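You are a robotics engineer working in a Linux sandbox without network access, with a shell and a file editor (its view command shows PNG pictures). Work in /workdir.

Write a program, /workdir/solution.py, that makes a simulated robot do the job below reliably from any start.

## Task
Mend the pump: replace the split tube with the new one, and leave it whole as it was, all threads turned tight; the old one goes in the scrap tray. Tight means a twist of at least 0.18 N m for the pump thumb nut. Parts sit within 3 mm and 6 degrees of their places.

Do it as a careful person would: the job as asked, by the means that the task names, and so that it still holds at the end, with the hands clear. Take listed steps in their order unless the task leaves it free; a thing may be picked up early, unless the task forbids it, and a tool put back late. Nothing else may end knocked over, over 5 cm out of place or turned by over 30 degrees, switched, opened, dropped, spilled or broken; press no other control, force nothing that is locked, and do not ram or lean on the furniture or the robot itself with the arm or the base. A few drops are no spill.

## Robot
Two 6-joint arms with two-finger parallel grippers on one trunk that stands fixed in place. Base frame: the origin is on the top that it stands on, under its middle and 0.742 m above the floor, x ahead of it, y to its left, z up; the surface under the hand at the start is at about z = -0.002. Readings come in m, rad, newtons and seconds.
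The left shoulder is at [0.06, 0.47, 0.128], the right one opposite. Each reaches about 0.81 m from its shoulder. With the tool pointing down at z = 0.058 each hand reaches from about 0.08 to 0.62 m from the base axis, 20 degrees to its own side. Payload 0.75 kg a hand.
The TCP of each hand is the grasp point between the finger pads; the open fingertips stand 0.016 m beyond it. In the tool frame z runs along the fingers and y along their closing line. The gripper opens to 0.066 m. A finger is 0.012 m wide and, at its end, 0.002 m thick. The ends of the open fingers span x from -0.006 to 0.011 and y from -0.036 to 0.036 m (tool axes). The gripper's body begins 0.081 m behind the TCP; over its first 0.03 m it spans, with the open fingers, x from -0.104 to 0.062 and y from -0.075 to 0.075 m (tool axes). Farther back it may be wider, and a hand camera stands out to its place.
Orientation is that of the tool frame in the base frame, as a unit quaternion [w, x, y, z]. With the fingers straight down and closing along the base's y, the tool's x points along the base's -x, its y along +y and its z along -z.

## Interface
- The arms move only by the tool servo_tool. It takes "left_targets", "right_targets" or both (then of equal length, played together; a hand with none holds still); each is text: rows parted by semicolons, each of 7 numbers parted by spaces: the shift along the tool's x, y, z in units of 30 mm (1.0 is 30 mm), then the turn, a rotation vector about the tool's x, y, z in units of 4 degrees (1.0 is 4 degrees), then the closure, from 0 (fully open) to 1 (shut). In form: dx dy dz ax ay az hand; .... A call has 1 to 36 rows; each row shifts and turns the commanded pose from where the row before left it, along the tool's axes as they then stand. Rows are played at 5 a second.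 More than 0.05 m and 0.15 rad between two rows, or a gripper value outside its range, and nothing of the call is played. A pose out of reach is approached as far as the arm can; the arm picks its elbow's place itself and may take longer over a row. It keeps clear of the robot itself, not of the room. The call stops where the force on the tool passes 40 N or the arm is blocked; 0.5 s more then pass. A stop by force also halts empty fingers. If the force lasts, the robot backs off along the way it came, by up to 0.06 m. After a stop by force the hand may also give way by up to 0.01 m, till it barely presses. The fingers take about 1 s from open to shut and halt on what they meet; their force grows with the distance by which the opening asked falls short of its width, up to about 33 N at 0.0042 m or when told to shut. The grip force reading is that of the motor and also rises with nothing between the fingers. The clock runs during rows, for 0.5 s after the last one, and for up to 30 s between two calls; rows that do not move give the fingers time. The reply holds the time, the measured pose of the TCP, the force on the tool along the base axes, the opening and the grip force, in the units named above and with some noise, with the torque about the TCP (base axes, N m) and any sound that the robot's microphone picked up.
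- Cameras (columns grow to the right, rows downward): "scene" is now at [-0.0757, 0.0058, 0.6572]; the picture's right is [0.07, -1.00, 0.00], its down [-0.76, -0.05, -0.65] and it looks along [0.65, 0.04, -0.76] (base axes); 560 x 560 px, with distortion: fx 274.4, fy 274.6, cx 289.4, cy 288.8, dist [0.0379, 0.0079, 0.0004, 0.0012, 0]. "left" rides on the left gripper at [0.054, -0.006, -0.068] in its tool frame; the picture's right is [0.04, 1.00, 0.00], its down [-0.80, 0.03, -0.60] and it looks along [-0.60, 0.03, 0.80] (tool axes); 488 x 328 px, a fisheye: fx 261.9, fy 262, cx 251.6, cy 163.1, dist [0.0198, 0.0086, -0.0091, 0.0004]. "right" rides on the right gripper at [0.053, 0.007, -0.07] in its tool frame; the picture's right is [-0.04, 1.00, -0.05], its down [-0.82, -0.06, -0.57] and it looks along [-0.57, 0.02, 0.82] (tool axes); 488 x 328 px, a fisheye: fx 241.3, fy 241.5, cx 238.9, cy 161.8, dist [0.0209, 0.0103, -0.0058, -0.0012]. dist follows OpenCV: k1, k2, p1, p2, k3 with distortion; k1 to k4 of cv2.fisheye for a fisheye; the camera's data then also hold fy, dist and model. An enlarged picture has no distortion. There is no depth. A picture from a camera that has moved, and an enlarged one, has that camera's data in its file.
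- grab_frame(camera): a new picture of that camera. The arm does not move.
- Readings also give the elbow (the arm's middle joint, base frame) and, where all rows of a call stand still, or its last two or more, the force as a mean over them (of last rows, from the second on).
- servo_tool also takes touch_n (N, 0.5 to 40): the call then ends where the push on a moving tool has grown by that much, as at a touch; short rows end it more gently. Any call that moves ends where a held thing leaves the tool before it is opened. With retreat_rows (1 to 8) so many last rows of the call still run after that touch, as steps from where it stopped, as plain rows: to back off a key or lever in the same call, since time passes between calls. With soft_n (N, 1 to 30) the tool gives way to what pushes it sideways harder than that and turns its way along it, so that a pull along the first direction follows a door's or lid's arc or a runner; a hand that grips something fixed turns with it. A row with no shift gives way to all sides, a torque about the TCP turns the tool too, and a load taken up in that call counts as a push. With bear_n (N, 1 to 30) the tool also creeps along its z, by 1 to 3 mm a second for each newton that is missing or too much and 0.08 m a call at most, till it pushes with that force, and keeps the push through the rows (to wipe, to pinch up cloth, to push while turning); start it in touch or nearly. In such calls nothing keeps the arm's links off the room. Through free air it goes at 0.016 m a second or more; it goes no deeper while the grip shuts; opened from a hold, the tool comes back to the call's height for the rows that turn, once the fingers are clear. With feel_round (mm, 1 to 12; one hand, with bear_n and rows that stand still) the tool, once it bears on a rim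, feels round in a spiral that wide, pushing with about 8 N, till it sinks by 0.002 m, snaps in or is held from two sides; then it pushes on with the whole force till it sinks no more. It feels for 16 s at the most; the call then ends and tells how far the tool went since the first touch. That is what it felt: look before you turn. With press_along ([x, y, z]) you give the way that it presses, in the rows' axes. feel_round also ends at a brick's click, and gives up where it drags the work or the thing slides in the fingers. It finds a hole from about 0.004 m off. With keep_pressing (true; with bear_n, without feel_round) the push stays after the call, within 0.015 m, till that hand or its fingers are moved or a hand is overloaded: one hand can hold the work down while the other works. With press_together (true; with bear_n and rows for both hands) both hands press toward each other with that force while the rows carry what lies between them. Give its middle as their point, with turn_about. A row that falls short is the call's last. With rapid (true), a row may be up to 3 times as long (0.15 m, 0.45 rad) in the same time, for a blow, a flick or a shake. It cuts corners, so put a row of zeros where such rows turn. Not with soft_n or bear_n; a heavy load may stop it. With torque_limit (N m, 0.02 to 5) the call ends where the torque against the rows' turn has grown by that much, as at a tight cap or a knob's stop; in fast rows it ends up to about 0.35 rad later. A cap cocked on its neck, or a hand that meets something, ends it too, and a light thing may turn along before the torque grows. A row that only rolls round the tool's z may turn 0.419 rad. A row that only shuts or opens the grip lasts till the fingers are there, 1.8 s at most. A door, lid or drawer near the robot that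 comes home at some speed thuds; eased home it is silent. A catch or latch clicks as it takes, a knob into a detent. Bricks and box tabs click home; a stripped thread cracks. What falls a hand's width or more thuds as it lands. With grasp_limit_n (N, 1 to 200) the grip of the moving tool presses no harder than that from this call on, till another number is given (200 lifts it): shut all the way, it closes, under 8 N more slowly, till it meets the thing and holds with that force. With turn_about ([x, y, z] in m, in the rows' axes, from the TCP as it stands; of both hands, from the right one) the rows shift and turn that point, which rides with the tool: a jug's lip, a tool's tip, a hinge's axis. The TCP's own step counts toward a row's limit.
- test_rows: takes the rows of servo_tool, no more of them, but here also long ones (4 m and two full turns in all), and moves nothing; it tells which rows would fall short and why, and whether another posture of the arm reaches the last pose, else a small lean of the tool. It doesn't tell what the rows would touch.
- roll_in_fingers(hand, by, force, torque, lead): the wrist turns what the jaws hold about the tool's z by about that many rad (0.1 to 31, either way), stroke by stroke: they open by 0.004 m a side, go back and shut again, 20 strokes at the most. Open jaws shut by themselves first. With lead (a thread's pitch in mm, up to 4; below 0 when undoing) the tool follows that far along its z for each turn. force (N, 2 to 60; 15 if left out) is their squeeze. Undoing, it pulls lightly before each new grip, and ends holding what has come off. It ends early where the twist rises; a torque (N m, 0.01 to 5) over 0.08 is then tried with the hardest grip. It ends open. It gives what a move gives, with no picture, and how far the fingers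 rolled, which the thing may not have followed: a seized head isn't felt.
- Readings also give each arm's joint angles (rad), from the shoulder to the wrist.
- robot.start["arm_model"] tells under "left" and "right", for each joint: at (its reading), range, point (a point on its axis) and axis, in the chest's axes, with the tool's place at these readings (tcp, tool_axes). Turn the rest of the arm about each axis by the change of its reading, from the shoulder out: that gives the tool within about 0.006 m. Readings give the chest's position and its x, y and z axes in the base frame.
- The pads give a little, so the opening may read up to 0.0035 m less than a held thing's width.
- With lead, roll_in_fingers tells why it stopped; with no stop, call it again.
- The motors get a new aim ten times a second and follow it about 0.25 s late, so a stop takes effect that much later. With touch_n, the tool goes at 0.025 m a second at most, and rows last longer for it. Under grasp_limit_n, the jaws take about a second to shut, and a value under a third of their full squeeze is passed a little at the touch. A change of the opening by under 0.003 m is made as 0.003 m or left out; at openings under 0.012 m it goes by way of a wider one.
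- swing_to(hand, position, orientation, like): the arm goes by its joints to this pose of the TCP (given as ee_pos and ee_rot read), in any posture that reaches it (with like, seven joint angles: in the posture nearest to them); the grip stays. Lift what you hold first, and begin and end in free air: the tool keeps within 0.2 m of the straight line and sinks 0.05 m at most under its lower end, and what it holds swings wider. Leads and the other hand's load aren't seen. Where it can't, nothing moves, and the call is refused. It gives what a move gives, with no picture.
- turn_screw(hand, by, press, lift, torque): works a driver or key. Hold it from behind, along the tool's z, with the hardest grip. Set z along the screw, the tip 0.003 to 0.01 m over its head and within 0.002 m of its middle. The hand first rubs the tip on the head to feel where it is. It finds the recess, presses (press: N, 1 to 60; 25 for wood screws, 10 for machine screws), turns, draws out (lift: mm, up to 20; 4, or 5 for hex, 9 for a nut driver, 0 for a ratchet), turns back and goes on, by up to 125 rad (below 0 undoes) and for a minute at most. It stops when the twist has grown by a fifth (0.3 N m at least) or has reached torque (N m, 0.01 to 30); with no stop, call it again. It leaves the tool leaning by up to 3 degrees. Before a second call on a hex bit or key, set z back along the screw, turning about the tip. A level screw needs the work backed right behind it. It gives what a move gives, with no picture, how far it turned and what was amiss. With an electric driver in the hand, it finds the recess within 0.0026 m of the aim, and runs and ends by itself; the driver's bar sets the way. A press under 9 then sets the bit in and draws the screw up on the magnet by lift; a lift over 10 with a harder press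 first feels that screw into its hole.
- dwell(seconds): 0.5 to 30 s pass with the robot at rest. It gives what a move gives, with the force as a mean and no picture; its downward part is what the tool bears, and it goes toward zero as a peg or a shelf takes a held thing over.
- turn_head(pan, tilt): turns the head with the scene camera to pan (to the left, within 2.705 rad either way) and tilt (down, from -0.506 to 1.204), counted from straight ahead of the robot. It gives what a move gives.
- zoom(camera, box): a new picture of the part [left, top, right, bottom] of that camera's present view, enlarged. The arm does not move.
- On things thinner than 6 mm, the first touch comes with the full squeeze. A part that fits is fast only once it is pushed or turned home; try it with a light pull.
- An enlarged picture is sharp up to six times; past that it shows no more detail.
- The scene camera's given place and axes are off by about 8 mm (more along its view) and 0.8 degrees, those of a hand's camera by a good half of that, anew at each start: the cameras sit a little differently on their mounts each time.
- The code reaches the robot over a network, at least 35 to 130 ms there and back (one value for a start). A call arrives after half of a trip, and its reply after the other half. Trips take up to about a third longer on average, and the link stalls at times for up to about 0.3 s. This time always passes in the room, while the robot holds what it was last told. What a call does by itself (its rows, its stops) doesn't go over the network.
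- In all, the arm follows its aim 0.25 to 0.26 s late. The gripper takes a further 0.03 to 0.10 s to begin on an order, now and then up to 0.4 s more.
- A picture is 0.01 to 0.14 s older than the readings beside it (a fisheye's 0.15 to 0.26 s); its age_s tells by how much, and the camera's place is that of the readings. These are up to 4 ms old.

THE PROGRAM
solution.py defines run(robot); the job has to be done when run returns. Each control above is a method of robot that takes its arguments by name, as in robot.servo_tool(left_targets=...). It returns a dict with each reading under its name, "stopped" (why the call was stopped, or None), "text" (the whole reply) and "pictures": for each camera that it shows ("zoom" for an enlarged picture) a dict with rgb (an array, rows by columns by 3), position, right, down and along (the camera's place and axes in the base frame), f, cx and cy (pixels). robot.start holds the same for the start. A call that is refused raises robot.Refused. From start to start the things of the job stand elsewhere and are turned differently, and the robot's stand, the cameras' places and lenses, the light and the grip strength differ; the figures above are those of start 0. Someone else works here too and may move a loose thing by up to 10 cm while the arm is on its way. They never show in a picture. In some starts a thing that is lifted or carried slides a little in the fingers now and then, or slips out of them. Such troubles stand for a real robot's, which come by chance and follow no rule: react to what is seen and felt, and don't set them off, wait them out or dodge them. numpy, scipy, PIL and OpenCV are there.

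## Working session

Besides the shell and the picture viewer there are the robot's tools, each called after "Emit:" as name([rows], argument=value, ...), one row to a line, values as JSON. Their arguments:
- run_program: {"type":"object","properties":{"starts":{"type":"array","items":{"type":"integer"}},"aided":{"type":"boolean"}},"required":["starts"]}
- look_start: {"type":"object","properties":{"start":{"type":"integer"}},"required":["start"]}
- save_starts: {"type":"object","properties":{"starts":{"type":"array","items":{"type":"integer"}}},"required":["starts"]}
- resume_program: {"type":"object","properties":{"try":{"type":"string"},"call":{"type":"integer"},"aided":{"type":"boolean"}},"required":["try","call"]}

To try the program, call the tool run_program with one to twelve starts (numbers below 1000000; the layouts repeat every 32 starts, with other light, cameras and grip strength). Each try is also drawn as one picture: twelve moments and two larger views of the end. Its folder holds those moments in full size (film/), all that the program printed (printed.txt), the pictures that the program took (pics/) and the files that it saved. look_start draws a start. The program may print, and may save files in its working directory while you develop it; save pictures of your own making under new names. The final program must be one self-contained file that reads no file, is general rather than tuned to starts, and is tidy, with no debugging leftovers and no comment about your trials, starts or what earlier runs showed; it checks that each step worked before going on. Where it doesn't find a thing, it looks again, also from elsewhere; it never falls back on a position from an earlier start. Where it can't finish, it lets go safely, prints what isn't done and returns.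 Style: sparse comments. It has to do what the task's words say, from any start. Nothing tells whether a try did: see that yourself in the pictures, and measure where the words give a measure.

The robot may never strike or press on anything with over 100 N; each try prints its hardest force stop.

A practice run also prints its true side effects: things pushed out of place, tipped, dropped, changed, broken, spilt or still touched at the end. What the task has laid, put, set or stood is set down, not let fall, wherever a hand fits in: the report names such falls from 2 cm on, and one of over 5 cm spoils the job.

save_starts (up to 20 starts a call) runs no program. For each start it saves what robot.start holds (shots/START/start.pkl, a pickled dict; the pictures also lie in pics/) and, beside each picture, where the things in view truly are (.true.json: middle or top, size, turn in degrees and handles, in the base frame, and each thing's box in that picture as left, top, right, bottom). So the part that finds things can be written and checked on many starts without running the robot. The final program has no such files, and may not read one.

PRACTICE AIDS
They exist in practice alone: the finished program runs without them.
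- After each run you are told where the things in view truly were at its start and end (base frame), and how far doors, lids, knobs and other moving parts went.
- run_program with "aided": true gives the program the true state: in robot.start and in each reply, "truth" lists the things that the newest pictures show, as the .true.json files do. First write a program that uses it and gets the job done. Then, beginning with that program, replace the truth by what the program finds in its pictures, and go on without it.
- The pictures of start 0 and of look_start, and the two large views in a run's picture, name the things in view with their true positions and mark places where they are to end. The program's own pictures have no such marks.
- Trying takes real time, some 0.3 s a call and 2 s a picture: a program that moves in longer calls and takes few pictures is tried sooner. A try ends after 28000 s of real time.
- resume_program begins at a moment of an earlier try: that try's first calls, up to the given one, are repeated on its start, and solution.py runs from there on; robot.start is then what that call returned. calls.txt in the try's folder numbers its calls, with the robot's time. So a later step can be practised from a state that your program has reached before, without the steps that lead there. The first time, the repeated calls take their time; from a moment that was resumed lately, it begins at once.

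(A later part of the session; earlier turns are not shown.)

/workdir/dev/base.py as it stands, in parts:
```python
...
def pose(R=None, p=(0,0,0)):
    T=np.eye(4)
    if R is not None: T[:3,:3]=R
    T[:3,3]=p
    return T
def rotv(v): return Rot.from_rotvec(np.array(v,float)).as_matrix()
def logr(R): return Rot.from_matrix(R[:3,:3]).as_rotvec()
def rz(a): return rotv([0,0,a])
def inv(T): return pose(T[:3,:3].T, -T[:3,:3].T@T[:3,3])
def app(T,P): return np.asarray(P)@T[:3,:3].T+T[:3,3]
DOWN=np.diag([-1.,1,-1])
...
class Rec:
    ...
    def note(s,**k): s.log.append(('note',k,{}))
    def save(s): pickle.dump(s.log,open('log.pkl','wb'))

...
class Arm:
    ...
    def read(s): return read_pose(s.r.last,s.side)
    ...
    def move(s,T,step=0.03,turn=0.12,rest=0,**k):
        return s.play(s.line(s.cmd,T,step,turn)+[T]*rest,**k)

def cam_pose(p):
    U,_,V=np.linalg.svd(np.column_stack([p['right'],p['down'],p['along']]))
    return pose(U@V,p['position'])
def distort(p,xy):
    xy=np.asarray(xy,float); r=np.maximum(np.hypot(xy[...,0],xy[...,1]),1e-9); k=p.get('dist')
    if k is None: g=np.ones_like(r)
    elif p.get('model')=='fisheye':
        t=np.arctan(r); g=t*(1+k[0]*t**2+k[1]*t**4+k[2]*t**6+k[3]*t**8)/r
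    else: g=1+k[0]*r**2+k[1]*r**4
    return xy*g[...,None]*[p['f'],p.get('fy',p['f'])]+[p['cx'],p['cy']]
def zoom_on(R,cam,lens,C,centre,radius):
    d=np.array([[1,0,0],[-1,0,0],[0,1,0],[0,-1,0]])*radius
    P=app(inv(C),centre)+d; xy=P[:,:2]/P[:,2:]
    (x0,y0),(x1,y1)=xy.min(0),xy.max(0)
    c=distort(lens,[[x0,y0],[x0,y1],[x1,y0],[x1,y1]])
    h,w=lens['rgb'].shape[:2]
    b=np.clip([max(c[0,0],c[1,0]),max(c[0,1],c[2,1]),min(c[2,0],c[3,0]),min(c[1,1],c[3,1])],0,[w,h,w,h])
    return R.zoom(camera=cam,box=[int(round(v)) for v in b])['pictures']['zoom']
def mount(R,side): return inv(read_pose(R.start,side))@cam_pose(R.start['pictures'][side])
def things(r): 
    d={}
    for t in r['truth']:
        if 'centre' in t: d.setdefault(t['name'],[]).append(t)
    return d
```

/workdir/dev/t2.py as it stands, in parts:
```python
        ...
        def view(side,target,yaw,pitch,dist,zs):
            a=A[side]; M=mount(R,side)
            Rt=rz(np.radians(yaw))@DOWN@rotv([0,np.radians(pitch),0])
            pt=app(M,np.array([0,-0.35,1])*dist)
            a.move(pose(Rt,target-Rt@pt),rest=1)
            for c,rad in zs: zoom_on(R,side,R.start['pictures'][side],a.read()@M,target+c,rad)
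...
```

View /tmp/a.png

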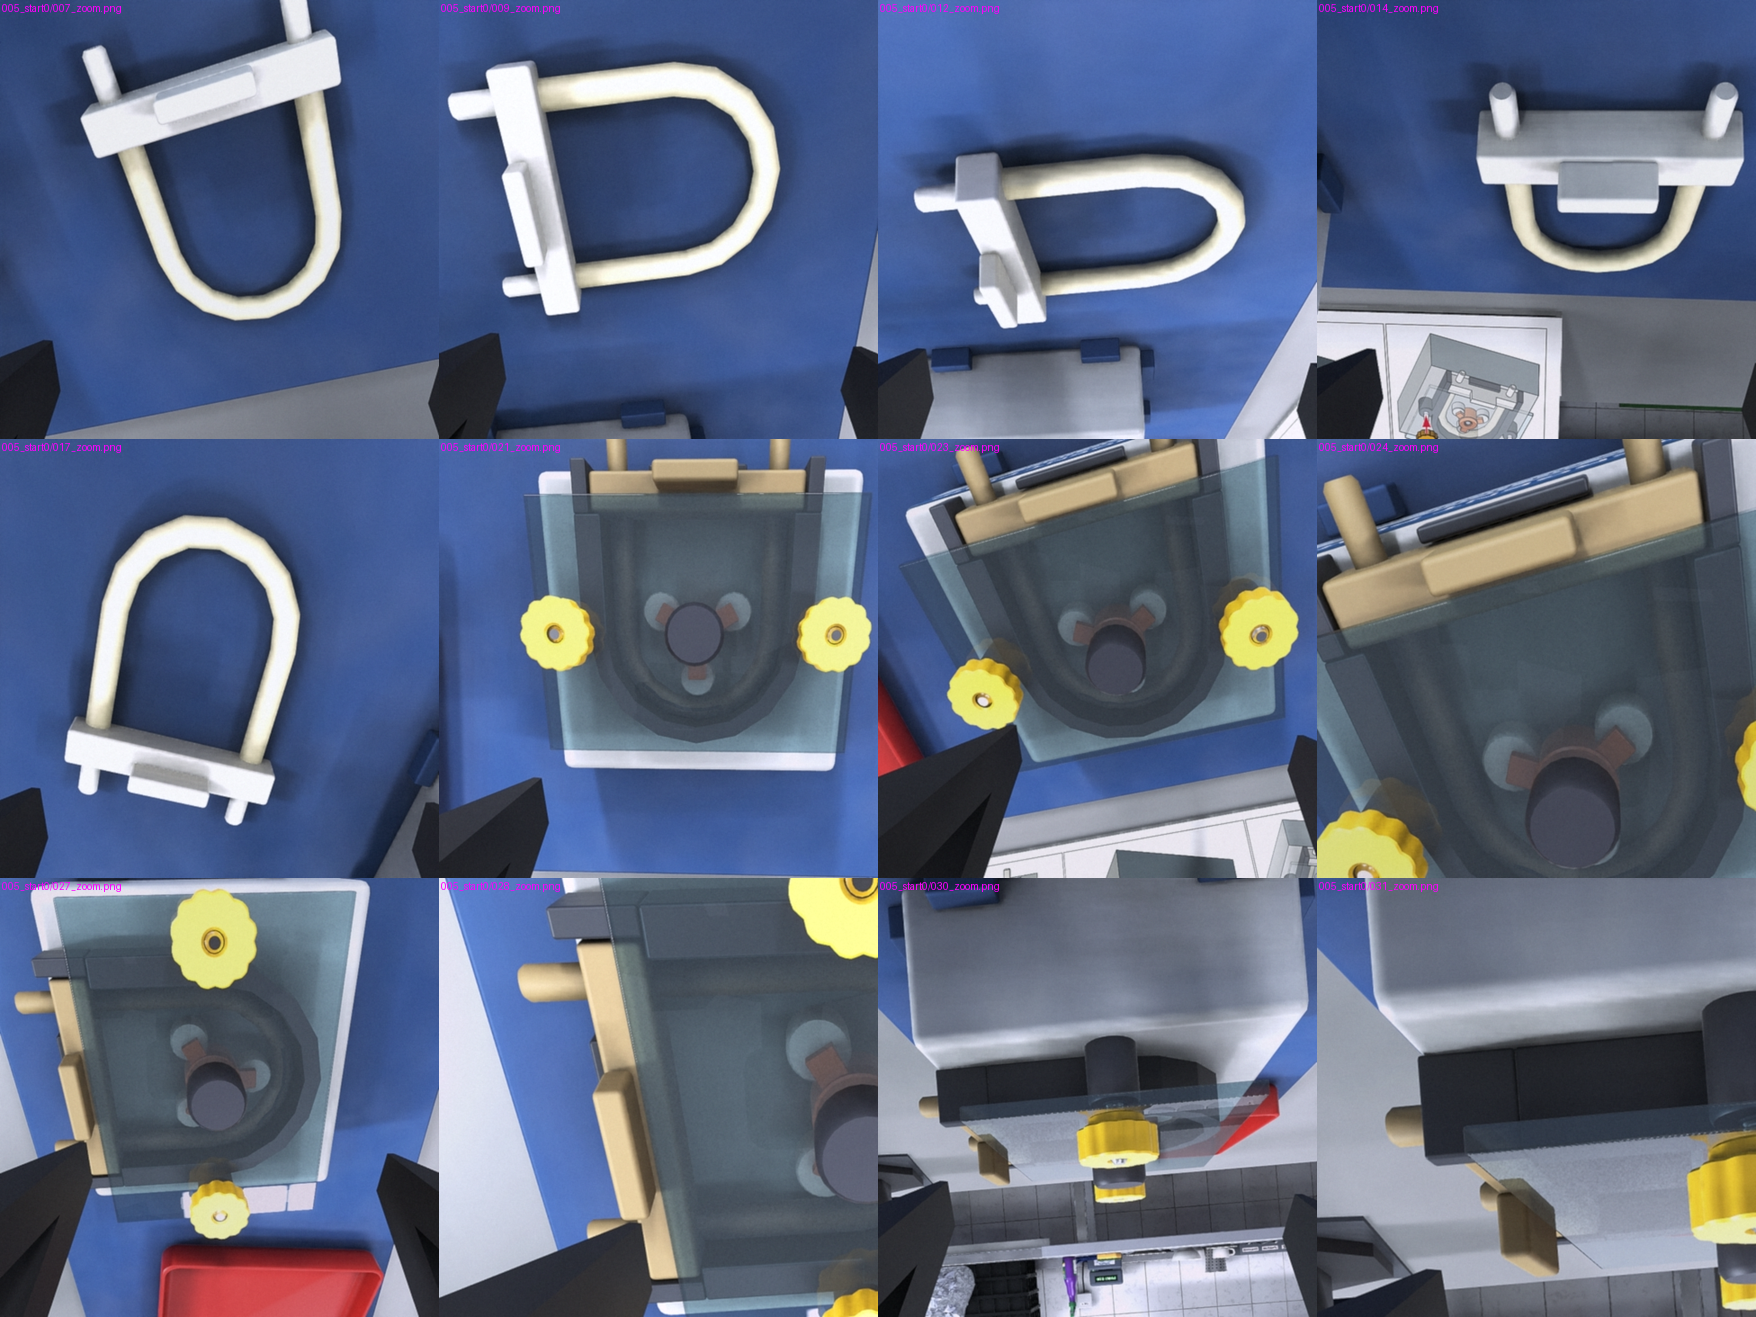

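View /tmp/b.png

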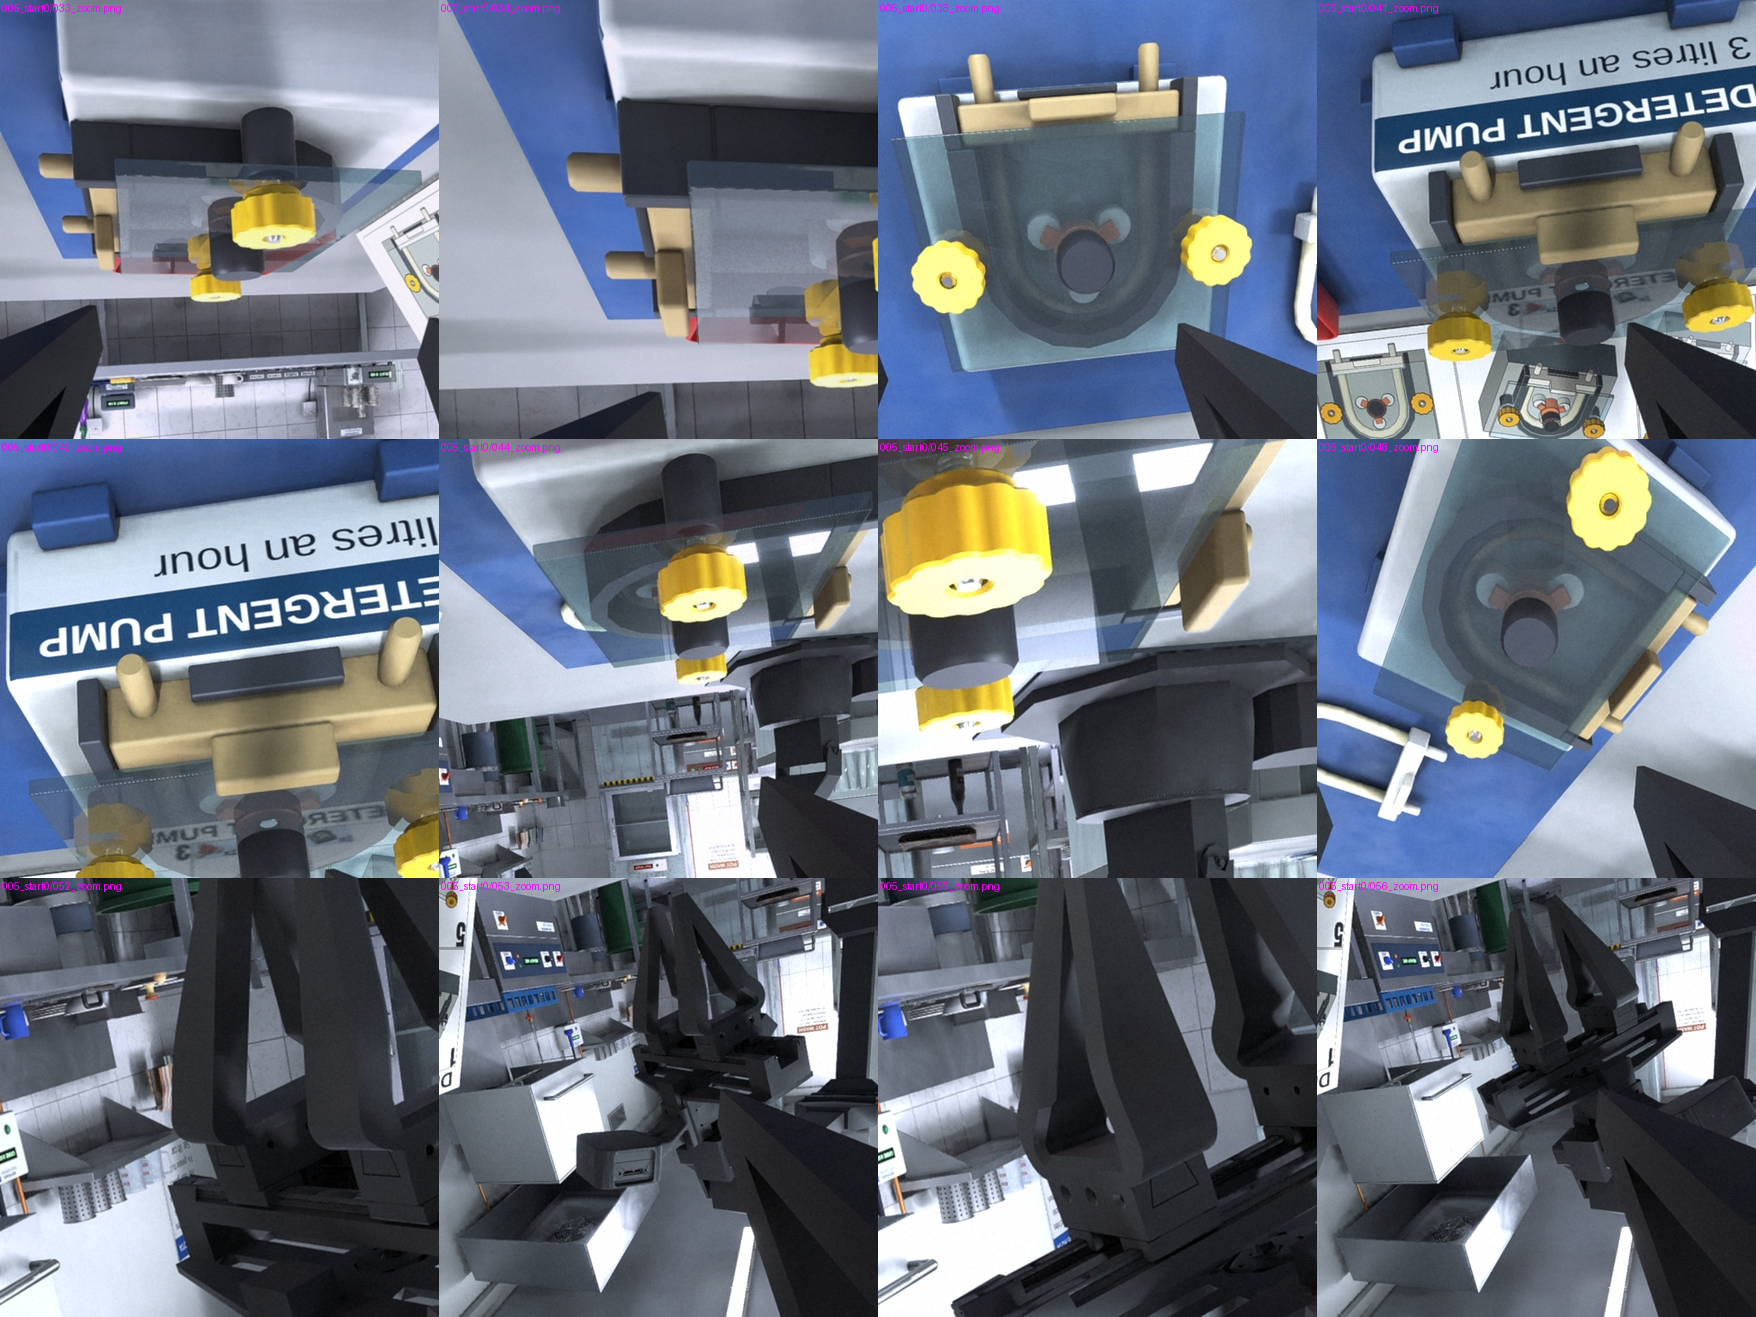

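```bash
cd /workdir/dev; cat > vis.py <<'EOF'
from base import *
from scipy.spatial import ConvexHull

def unit(v): return v/np.maximum(np.linalg.norm(v,axis=-1,keepdims=True),1e-12)
def twist(x): return pose(rotv(x[3:6]),x[:3])
def untwist(T): return np.r_[T[:3,3],logr(T)]

class Solid:
    """Convex hull of some points, grown by a rounding radius."""
    def __init__(s,points,radius,colour,weight=1.0,alpha=1.0,name=''):
        s.v=np.array(points,float); s.r=radius; s.colour=np.array(colour,float); s.weight=weight; s.alpha=alpha; s.name=name
        hull=ConvexHull(s.v); eq=hull.equations
        E=[(*np.delete(tri,k),f,g) for f,(tri,nb) in enumerate(zip(hull.simplices,hull.neighbors))
           for k,g in enumerate(nb) if f<g and eq[f,:3]@eq[g,:3]<0.9999]
        E=np.array(E); s.ends=E[:,:2]; s.sides=eq[E[:,2:],:3]
        eq=eq[np.unique(np.round(eq[:,:3],4)+0.0,axis=0,return_index=True)[1]]
        s.n=eq[:,:3]; s.d=eq[:,3]-radius
        s.centre=s.v.mean(0); s.reach=np.linalg.norm(s.v-s.centre,axis=1).max()+2*radius
    def hit(s,eye,rays):
        to=s.centre-eye
        near=np.flatnonzero(to@to-(rays@to)**2<s.reach**2)
        slope=rays[near]@s.n.T
        t=-(s.n@eye+s.d)/np.where(np.abs(slope)<1e-12,1e-12,slope)
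        enter=np.where(slope<0,t,-np.inf)
        ok=(enter.max(1)<np.where(slope<0,np.inf,t).min(1))&(enter.max(1)>0)
        return near[ok],enter[ok].max(1),s.n[enter[ok].argmax(1)]
    def outline(s,eye,pitch):
        a,b=s.v[s.ends[:,0]],s.v[s.ends[:,1]]
        front=np.einsum('ekj,ej->ek',s.sides,eye-a)>s.r
        rim=front[:,0]!=front[:,1]
        e=np.flatnonzero(rim|(front.all(1)&((s.sides[:,0]*s.sides[:,1]).sum(1)<0.6)))
        if not len(e): return np.zeros((0,3)),np.zeros((0,3)),np.zeros((0,2))
        arc=np.r_[0,np.cumsum(np.linalg.norm(unit(a[e]-eye)-unit(b[e]-eye),axis=1))]
        at=np.interp(np.arange(pitch/2,arc[-1],pitch),arc,np.arange(len(arc)))
        e,t=e[at.astype(int)],at%1
        P=a[e]+t[:,None]*(b-a)[e]
        mid=unit(s.sides[e].sum(1))
        out=unit(np.cross((b-a)[e],P-eye)); out*=np.where((out*mid).sum(1)<0,-1,1)[:,None]
        return P+s.r*np.where(rim[e,None],out,mid),out,np.c_[e,t]

def box(x,y,z,r,colour,**k):
    return ([(a,b,c) for a in (min(x)+r,max(x)-r) for b in (min(y)+r,max(y)-r) for c in (min(z)+r,max(z)-r)],r,colour,k)
def rod(a,b,radius,r,colour,n=24,**k):
    a,b=np.array(a,float),np.array(b,float); w=unit(b-a)
    u=unit(np.cross(w,[0,0,1] if abs(w[2])<0.9 else [1,0,0])); t=np.arange(n)[:,None]*2*np.pi/n
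    ring=(radius-r)*(1+(np.pi/n)**2/3)*(np.cos(t)*u+np.sin(t)*np.cross(w,u))
    return (np.r_[a+r*w+ring,b-r*w+ring],r,colour,k)
def solids(specs,scale=1.0):
    return [Solid(np.array(p)*1e-3*scale,r*1e-3*scale,c,**k) for p,r,c,k in specs]

def shade(scene,rays,up):
    """Colour, depth and part seen along each ray; scene lists (solids, pose in the camera)."""
    depth=np.full(len(rays),9.0); colour=np.full((len(rays),3),165.0); owner=np.full(len(rays),-1)
    order=sorted(((s,T,i) for i,(S,T) in enumerate(scene) for s in S),key=lambda x:-x[0].alpha)
    local={i:(inv(T)[:3,3],rays@T[:3,:3],up@T[:3,:3]) for i,(S,T) in enumerate(scene)}
    for s,T,i in order:
        eye,d,u=local[i]
        k,t,n=s.hit(eye,d); ok=t<depth[k]; k=k[ok]
        c=s.colour*(0.72+0.28*np.clip(n[ok]@u,0,1))[:,None]
        colour[k]=s.alpha*c+(1-s.alpha)*colour[k]
        if s.alpha==1: depth[k]=t[ok]; owner[k]=i
    return colour,depth,owner

class View:
    def __init__(s,p):
        s.rgb=p['rgb']; s.f=p['f']; s.c=np.array([p['cx'],p['cy']]); s.told=cam_pose(p)
        s.size=np.array(s.rgb.shape[1::-1]); s.cache={}
        if p.get('dist') is not None:
            s.size=np.array([700,420]) if p['model']=='fisheye' else s.size
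            s.c=(s.size-1)/2
            g=np.stack(np.meshgrid(np.arange(s.size[0]),np.arange(s.size[1])),-1)
            s.rgb=cv2.remap(s.rgb,distort(p,(g-s.c)/s.f).astype(np.float32),None,cv2.INTER_LINEAR,borderMode=cv2.BORDER_REPLICATE)
    def px(s,P): return P[...,:2]/np.maximum(P[...,2:],1e-4)*s.f+s.c
    def rays(s,uv): return unit(np.concatenate([(uv-s.c)/s.f,np.ones(np.shape(uv)[:-1]+(1,))],-1))
    def at(s,uv,blur):
        if blur not in s.cache: s.cache[blur]=cv2.GaussianBlur(s.rgb.astype(np.float32),(0,0),blur)
        return cv2.remap(s.cache[blur],uv.astype(np.float32),None,cv2.INTER_LINEAR,borderMode=cv2.BORDER_REPLICATE)

def edges(view,scene,wanted,pitch=4.0,least=22):
    """Visible edge points of the wanted parts: place and normal in the part's frame, expected contrast."""
    rows=[]
    for i in wanted:
        S,T=scene[i]; eye=inv(T)[:3,3]
        for j,s in enumerate(S):
            if s.weight:
                P,N,tag=s.outline(eye,pitch/view.f)
                rows.append(np.c_[P,N,app(T,P),N@T[:3,:3].T,np.tile([i,s.weight,j],(len(P),1)),tag])
    A=np.vstack(rows); uv=view.px(A[:,6:9])
    ok=(A[:,8]>0.01)&(uv>3).all(1)&(uv<view.size-4).all(1); A,uv=A[ok],uv[ok]
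    n=unit(A[:,9:11])
    colour,depth,owner=shade(scene,view.rays(np.r_[uv+2.5*n,uv-2.0*n]),view.told[2,:3])
    k=len(A); dist=np.linalg.norm(A[:,6:9],axis=1)
    step=colour[:k]-colour[k:]; size=np.linalg.norm(step,axis=1)
    slack=0.002+5*dist/view.f
    ok=(np.minimum(depth[:k],depth[k:])>dist-slack)&(size>least)
    return dict(P=A[ok,:3],N=A[ok,3:6],part=A[ok,12].astype(int),w=A[ok,13]*np.clip(size[ok]/70,0,1),step=unit(step[ok]),size=size[ok],tag=A[ok,14:])

def project(view,E,poses):
    T=np.array(poses)[E['part']]
    P=np.einsum('nij,nj->ni',T[:,:3,:3],E['P'])+T[:,:3,3]
    return view.px(P),unit(np.einsum('nij,nj->ni',T[:,:2,:3],E['N']))

def profile(view,E,uv,n,reach,blur):
    d=max(0.5,blur/2); s=np.arange(-int(reach/d)-2,int(reach/d)+3)*d
    line=uv[:,None]+s[None,:,None]*n[:,None]
    t=n[:,None,::-1]*[1,-1]*1.5*max(1,blur)
    I=(view.at(line,blur)+view.at(line+t,blur)+view.at(line-t,blur))/3
    G=(I[:,2:]-I[:,:-2])/(2*d)*np.hypot(blur,1.0)*2.5
    g=np.einsum('nkc,nc->nk',G,E['step'])
    return s[1:-1],g*np.clip(g/(np.linalg.norm(G,axis=2)+1e-6),0,1)

def match(view,E,uv,n,reach,blur):
    s,g=profile(view,E,uv,n,reach,blur)
    m=g[:,1:-1]; strength=np.clip(m/(0.5*E['size'][:,None]),0,None)
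    merit=np.where((m>=g[:,2:])&(m>g[:,:-2])&(m>7),strength/(1+strength),0)*np.exp(-(s[1:-1]/reach)**2)
    k=merit.argmax(1); i=np.arange(len(k))
    a,b,c=g[i,k],g[i,k+1],g[i,k+2]
    off=s[k+1]+np.clip(0.5*(a-c)/np.minimum(a-2*b+c,-1e-6),-.5,.5)*(s[1]-s[0])
    return off,np.where(merit[i,k]>0,np.clip(2*strength[i,k]-0.2,0,1),0)

def slide(view,E,poses,reach,turns=(0,),grows=(1,)):
    """Best picture shift, turn and growth of the edge points."""
    uv,n=project(view,E,poses); k=3 if reach<45 else 4
    im=cv2.GaussianBlur(view.rgb.astype(np.float32),(0,0),0.8*k)[::k,::k]
    G=np.concatenate([cv2.Sobel(im,-1,1,0),cv2.Sobel(im,-1,0,1)],2)/8
    G/=np.linalg.norm(G,axis=2,keepdims=True)+8
    m=int(reach/k)+1; shape=[cv2.getOptimalDFTSize(v+2*m) for v in G.shape[:2]]
    F=np.fft.rfft2(G,shape,(0,1)); W=np.c_[E['step']*n[:,:1],E['step']*n[:,1:]]*E['w'][:,None]
    mid=uv.mean(0); best=(-1,); d=np.arange(-m,m+1)
    for a in turns:
        for g in grows:
            p=np.round(((uv-mid)@rz(a)[:2,:2].T*g+mid)/k).astype(int)
            K=np.zeros(shape+[6],np.float32); np.add.at(K,(p[:,1]%shape[0],p[:,0]%shape[1]),W)
            C=np.fft.irfft2((F*np.fft.rfft2(K,axes=(0,1)).conj()).sum(2),shape)[np.ix_(d,d)]/E['w'].sum()
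            y,x=np.unravel_index(C.argmax(),C.shape)
            if C[y,x]>best[0]: best=(C[y,x],(uv-mid)@rz(a)[:2,:2].T*g+mid+[d[x]*k,d[y]*k])
    return best

def fit(view,parts,place,wanted,size,search=0,turns=(0,),grows=(1,),stages=((10,2.0),(6,1.2),(3,0.7),(2.5,0.7)),x=None):
    """place(x) gives the parts' poses in the camera; x has a unit normal prior."""
    x=np.zeros(size) if x is None else x.copy()
    def slopes(E):
        uv,n=project(view,E,place(x))
        return uv,n,np.stack([(project(view,E,place(x+1e-3*d))[0]-uv)/1e-3 for d in np.eye(size)],-1)
    if search:
        E=edges(view,list(zip(parts,place(x))),wanted)
        goal=slide(view,E,place(x),search,turns,grows)[1]
        for _ in range(3):
            uv,n,J=slopes(E); J=J.reshape(-1,size); w=2/len(J)
            x+=np.linalg.solve(w*J.T@J+np.eye(size),w*J.T@(goal-uv).ravel()-x)
    for reach,blur in stages:
        E=edges(view,list(zip(parts,place(x))),wanted)
        for _ in range(3):
            uv,n,J=slopes(E); J=np.einsum('nk,nkj->nj',n,J)
            off,seen=match(view,E,uv,n,reach,blur); dx=np.zeros(size)
            for wide in (1,0.5,0.3,0.3):
                w=E['w']*seen/(1+((off-J@dx)/(wide*reach))**2)**2/(0.5*reach)**2
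                H=J.T@(w[:,None]*J)
                dx=np.linalg.solve(H+np.eye(size),J.T@(w*off)-x)
            x+=dx
    E['off']=off-J@dx; E['seen']=seen; E['good']=seen*(np.abs(E['off'])<1.2)
    return x,H,E

def draw(view,E,poses,k=2):
    im=cv2.resize(view.rgb,None,fx=k,fy=k,interpolation=cv2.INTER_CUBIC)[...,::-1].copy()
    uv,n=project(view,E,poses)
    for p,g in zip(uv,E.get('good',np.ones(len(uv)))):
        cv2.circle(im,tuple(int(v) for v in np.round(((p+.5)*k-.5)*16)),18,(0,255,0) if g>0.3 else (0,0,255),-1,cv2.LINE_AA,4)
    return im
EOF
cat > geo.py <<'EOF'
from vis import *
import json,os
GEO=dict(bx=65,by=60,bh=50,br=3,wi=35,wo=42,wh=19,wy=-42,ci=40.7,co=45,cy=-60,ch=19,wr=0.5,sx=17,sy0=-60,sy1=-56,sh=8,
 stud=52,pr=7,ph=19.5,str=2.5,sth=39,
 cx=63,cyf=-47,cyb=47,ct=4,kr=10,kh=19.5,krr=1.2,cz=19.5,
 nr=12.6,nh=14,n0=4,nc=8,nrr=0.8,nz=23.5,nhole=3.6,
 tx=40,ty0=-55,ty1=-43,th=18,tr=1,ax=15,ay0=-53,ay1=-47,ah=30,ux=30,uz=9,ur=4.2,uy=0,zr=3.5,zy=-69,zz=9,zx=30,
 rr=16,rro=6,rh=12,hr=9,hh=17,kx=43,ky=40,kw=10,kd=8,kz=11)
if os.path.exists('/workdir/dev/geo.json'): GEO.update(json.load(open('/workdir/dev/geo.json')))
GREY,DARK,BLUE,YELLOW,WHITE,CREAM,TAN,GLASS=(215,215,220),(62,62,74),(62,92,160),(255,235,80),(245,245,248),(250,245,225),(205,175,125),(70,90,98)
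class G:
    def __init__(s,d): s.__dict__.update(d)
def pump(g):
    S=[box((-g.bx,g.bx),(-g.by,g.by),(-g.bh,0),g.br,GREY,name='body'),
       box((-g.sx,g.sx),(g.sy0,g.sy1),(-g.wr,g.sh),g.wr,DARK,name='stop')]
    for m in (-1,1):
        S+=[box((m*g.wi,m*g.wo),(g.wy,1),(-g.wr,g.wh),g.wr,DARK,name='wall'),box((m*g.ci,m*g.co),(g.cy,g.wy+1),(-g.wr,g.ch),g.wr,DARK,name='cheek'),
            rod((m*g.stud,0,0),(m*g.stud,0,g.ph),g.pr,0.3,DARK,name='post'),rod((m*g.stud,0,g.ph),(m*g.stud,0,g.sth),g.str,0.5,(170,170,175),n=12,weight=0,name='stud')]
    for k in range(8):
        S.append(([(r*np.cos(a),r*np.sin(a),z) for a in (k*np.pi/8,(k+1)*np.pi/8) for r in (g.wi,g.wo) for z in (0,g.wh)],0,DARK,dict(name='arc')))
    return S
def board(g): return [box((-334,334),(-103,139),(-g.bh-11,-g.bh),0.5,BLUE,weight=0)]
def cover(g): return [box((-g.cx,g.cx),(g.cyf,g.cyb),(0,g.ct),0,GLASS,alpha=0.62,name='plate'),rod((0,0,g.ct-g.krr),(0,0,g.kh),g.kr,g.krr,(58,56,72),name='knob')]
def nut(g): return [rod((0,0,g.n0),(0,0,g.nh),g.nr,g.nrr,YELLOW,name='nut'),rod((0,0,0),(0,0,g.n0),g.nc,0,YELLOW,weight=0.3,name='collar')]
def tube(g,bar=WHITE,hose=CREAM,w=1):
    S=[box((-g.tx,g.tx),(g.ty0,g.ty1),(0,g.th),g.tr,bar,name='bar'),box((-g.ax,g.ax),(g.ay0,g.ay1),(g.th-g.tr,g.ah),g.tr,bar,name='tab')]
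    path=[(g.ux,g.ty1,g.uz)]+[(g.ux*np.cos(a),g.uy+g.ux*np.sin(a),g.uz) for a in np.arange(9)*np.pi/8]+[(-g.ux,g.ty1,g.uz)]
    S+=[rod(a,b,g.ur,0,hose,n=12,weight=w,name='hose') for a,b in zip(path,path[1:])]
    return S+[rod((m*g.zx,g.ty0,g.zz),(m*g.zx,g.zy,g.zz),g.zr,0.5,bar,n=12,name='nozzle') for m in (-1,1)]
def moved(specs,d): return [(np.array(p)+d,r,c,k) for p,r,c,k in specs]
def closed(g):
    return pump(g)+board(g)+moved(cover(g),[0,0,g.cz])+moved(nut(g),[g.stud,0,g.nz])+moved(nut(g),[-g.stud,0,g.nz])+tube(g,TAN,(150,130,90),0)
def newtube(g): return tube(g)+moved(board(g),[0,0,g.bh])
def true_pump(r):
    th=things(r); n=th['pump thumb nut']; p=th['detergent pump'][0]; s=th['detergent pump board'][0]['size'][0]/0.667
    return pose(rz(np.radians(p['yaw'])),[p['centre'][0],p['centre'][1],p['foot_top_z'][0]+0.05*s]),s
def true_tube(r,name='new tube'):
    th=things(r); p=th[name][0]; s=p['size'][1]/0.1073
    return pose(rz(np.radians(p['yaw'])),p['centre'])@pose(None,np.array([0,0.0165,-0.015])*s)
def score(E): return (E['w']*E['good']).sum()/E['w'].sum()
def tile(ims,cols,out,k=1):
    ims=list(ims); h=max(i.shape[0] for i in ims); w=max(i.shape[1] for i in ims)
    ims=[cv2.copyMakeBorder(i,0,h-i.shape[0],0,w-i.shape[1],0) for i in ims]
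    while len(ims)%cols: ims.append(ims[0]*0)
    M=np.vstack([np.hstack(ims[i:i+cols]) for i in range(0,len(ims),cols)])
    cv2.imwrite(out,cv2.resize(M,None,fx=k,fy=k,interpolation=cv2.INTER_AREA))
EOF
cat > a2.py <<'EOF'
from geo import *
import time
np.set_printoptions(precision=1,suppress=True,linewidth=170)
log=pickle.load(open('../runs/005_start0/log.pkl','rb'))
Tp,s=true_pump(log[0][2]); Tt=true_tube(log[0][2])
Z=[r['pictures']['zoom'] for n,k,r in log if n=='zoom']
g=G(GEO); M={'closed':solids(closed(g),s),'newtube':solids(newtube(g),s)}
ims=[];data=[]
for i,p in enumerate(Z[:22]):
    v=View(p); kind='newtube' if 1<=i<=6 else 'closed'; T0=inv(v.told)@(Tt if kind=='newtube' else Tp)
    sig=np.r_[[.01]*3,[.06]*3]
    place=lambda x:[twist(x*sig)@T0]
    t=time.time()
    x,H,E=fit(v,[M[kind]],place,[0],6,search=0.16*v.f,turns=np.radians([-6,-3,0,3,6]),grows=(0.94,1,1.06),stages=((16,3.),(10,2.0),(6,1.2),(4,0.7)))
    print(i,kind,'%.2f %.2fs'%(score(E),time.time()-t),len(E['w']),x*sig*np.r_[[1e3]*3,[57.3]*3])
    ims.append(draw(v,E,place(x))); data.append(dict(p=p,kind=kind,T=place(x)[0],s=s,id=('005',i)))
pickle.dump(data,open('d005.pkl','wb'))
tile([ims[i] for i in (0,3,7,10,16,18)],3,'/tmp/a.png',0.55)
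EOF
python3 a2.py
```

```text
0 closed 0.46 0.26s 1171 [11.9 25.1 -4.   2.1 -0.9  0.7]
1 newtube 0.69 0.14s 480 [ -3.9 -13.5  -6.   -1.1   0.5   0.3]
2 newtube 0.51 0.08s 545 [ 3.3  2.9  5.2  3.1  1.5 -2.6]
3 newtube 0.60 0.08s 534 [-1.3  8.2  1.9  3.8 -0.4 -4.6]
4 newtube 0.58 0.08s 464 [ 1.6  1.7 -0.2 -2.4  1.  -4.4]
5 newtube 0.59 0.08s 473 [ 9.4  4.5 16.1  2.5  4.3 -0.4]
6 newtube 0.62 0.09s 553 [ -3.2 -14.9   1.3  -5.4  -0.6  -3.8]
7 closed 0.52 0.14s 952 [4.6 5.7 7.8 2.8 2.3 0.2]
8 closed 0.42 0.14s 964 [ 6.2  7.4  5.4  2.5  1.2 -1.9]
9 closed 0.35 0.14s 826 [ 3.  -3.4 -0.5 -1.1  2.3 -0.9]
10 closed 0.48 0.14s 939 [ 5.  -5.4 -0.1  0.7 -1.4 -3.7]
11 closed 0.38 0.13s 846 [ 5.7  3.5 -1.1  3.1 -1.4 -3. ]
12 closed 0.43 0.13s 623 [ 6.4  3.3 -0.  -2.2  1.6 -4.5]
13 closed 0.45 0.15s 482 [ 4.5  1.2  7.3 -2.4  1.7 -4.2]
14 closed 0.45 0.14s 699 [ 2.5 -0.7 -1.2  0.4  2.5 -4. ]
15 closed 0.37 0.13s 519 [ 3.7  3.6 -4.8  1.1  2.5 -3.9]
16 closed 0.53 0.14s 1026 [ 3.  -5.7  3.7 -5.5 -2.5 -3.2]
17 closed 0.45 0.14s 1047 [ 7.2  4.5 -5.3 -5.9  3.9 -3.6]
18 closed 0.39 0.14s 959 [ 6.3  4.6 -5.9 -5.9  4.1 -3.4]
19 closed 0.45 0.12s 659 [ 2.6 -1.   0.3  7.1  4.5 -2.9]
20 closed 0.17 0.15s 807 [14.2 -2.6 -0.2 -1.7 -0.6 -7.7]
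21 closed 0.50 0.13s 837 [-2.4  1.4 10.7  6.5 -0.7 -0.4]
```

View /tmp/a.png

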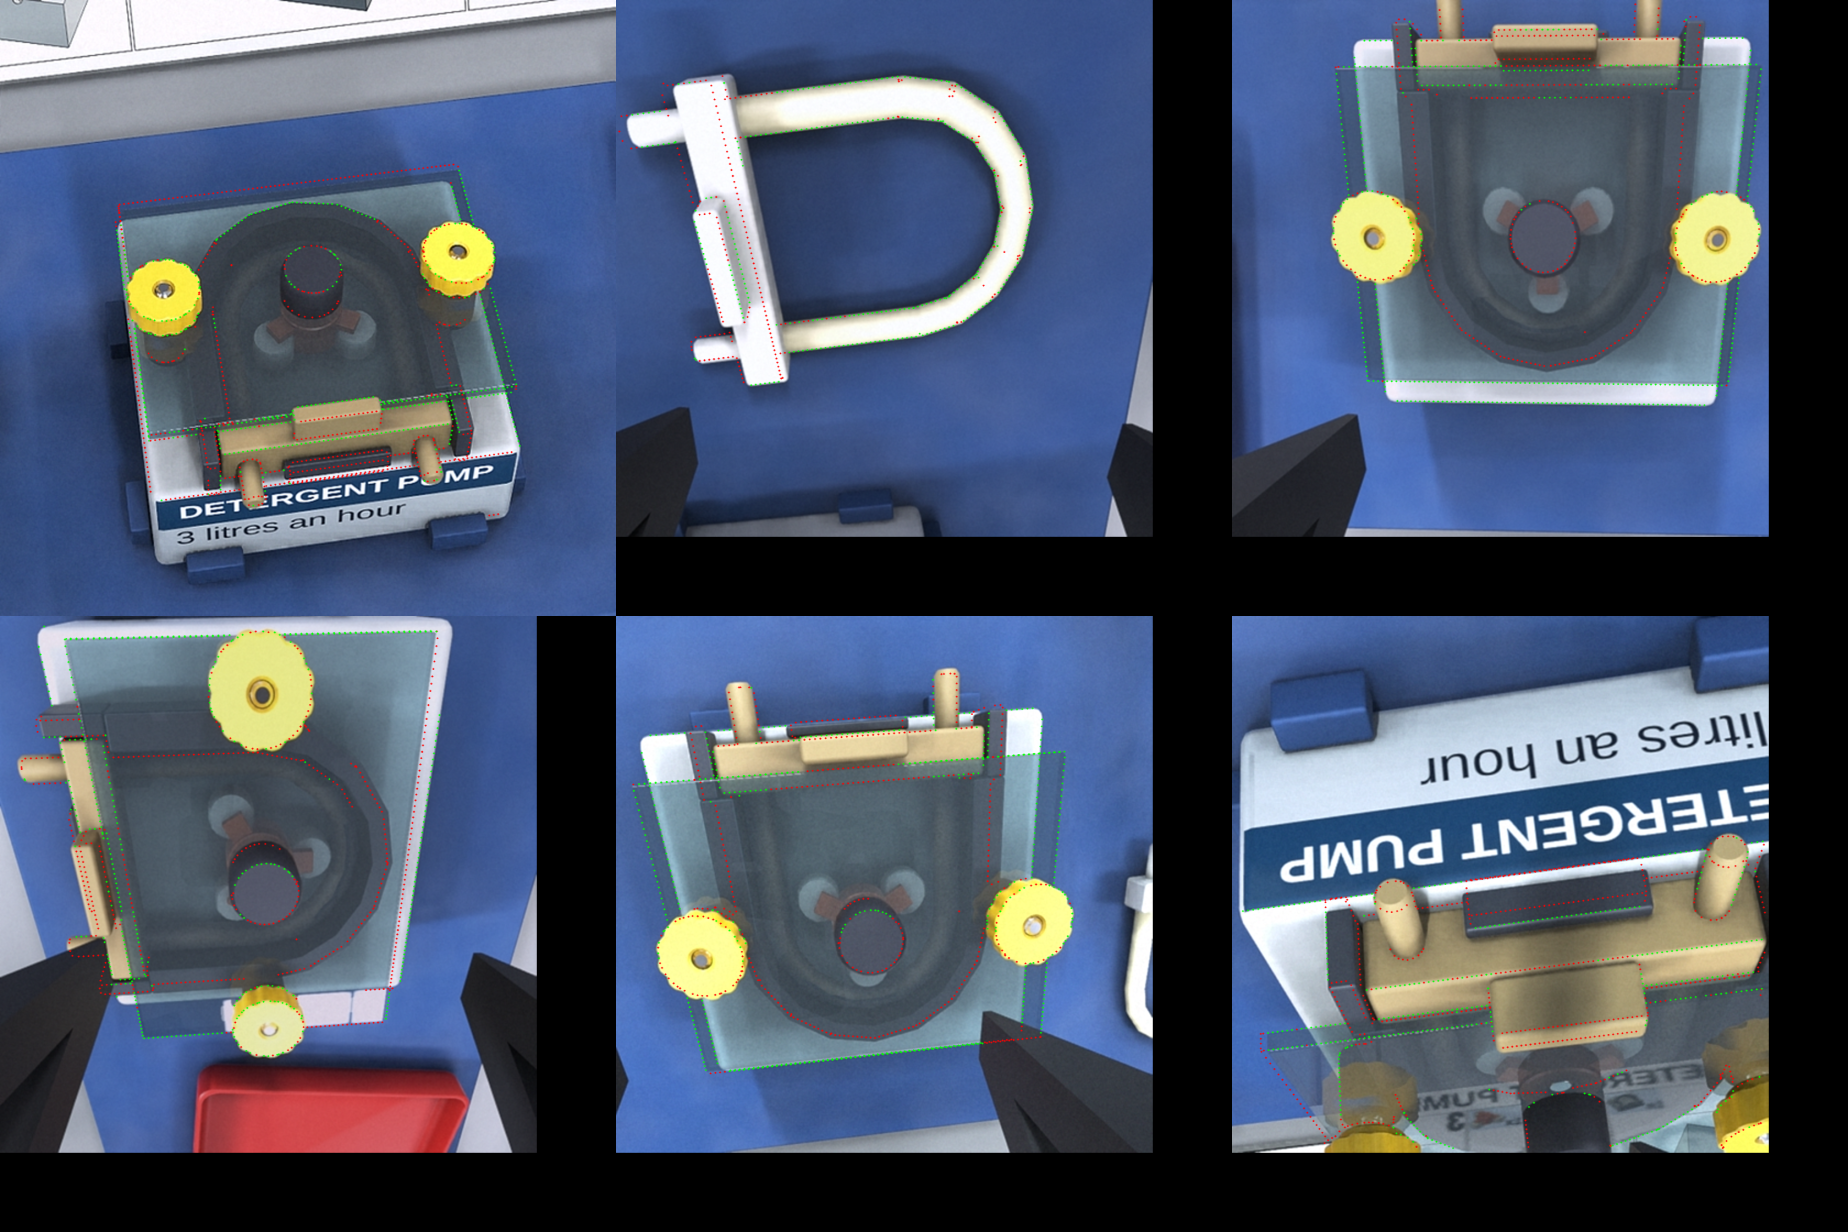

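```bash
cd /workdir/dev; cat > t3.py <<'EOF'
def run(robot):
    R=Rec(robot)
    try:
        A={s:Arm(R,s) for s in ('left','right')}
        th=things(R.start); pump=np.array(th['detergent pump'][0]['centre'])+[0,0,0.02]; tube=np.array(th['new tube'][0]['centre'])
        A['right'].move(pose(DOWN,[0.25,-0.33,0.25]))
        A['left'].move(pose(DOWN,[0.25,0.36,0.25]))
        S=R.start['pictures']['scene']
        R.note(kind='closed'); zoom_on(R,'scene',S,cam_pose(S),pump,0.11); R.note(kind='newtube'); zoom_on(R,'scene',S,cam_pose(S),tube,0.11)
        for side,m in (('left',1),('right',-1)):
            a=A[side]; M=mount(R,side); lens=R.start['pictures'][side]
            a.move(pose(rz(-m*1.4)@DOWN@rotv([0,0.3,0]),[0.13,m*0.2,0.2]))
            R.note(kind='fingers')
            for g in (0.9,0.6,0):
                a.grip=g; a.move(a.cmd,rest=3)
                R.zoom(camera=side,box=[110,50,380,320])
            R.note(kind='closed')
            for yaw,d in ((-70,(0,.05,.1)),(-30,(0.04,.03,.1)),(0,(0.03,.05,.06)),(0,(0.05,0.03,.15)),(30,(0.03,.05,.06)),(-80,(0,.02,.06)),(-130,(-0.03,.04,.06))):
                a.move(pose(rz(np.radians(yaw*m))@DOWN,pump+np.array(d)*[1,m,1]),rest=2)
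                zoom_on(R,side,lens,a.read()@M,pump,0.105)
            a.move(pose(DOWN,[0.25,m*0.3,0.22]))
            if m==1:
                R.note(kind='newtube')
                for yaw in (40,-40,-120):
                    Rt=rz(np.radians(yaw))@DOWN
                    a.move(pose(Rt,tube+[0,0,0.12]-0.025*Rt[:,0]),rest=2)
                    zoom_on(R,side,lens,a.read()@M,tube,0.09)
                a.move(pose(DOWN,[0.25,m*0.3,0.22]))
    finally: R.save()
EOF
cat base.py t3.py > ../solution.py
```

```text
(no output)
```

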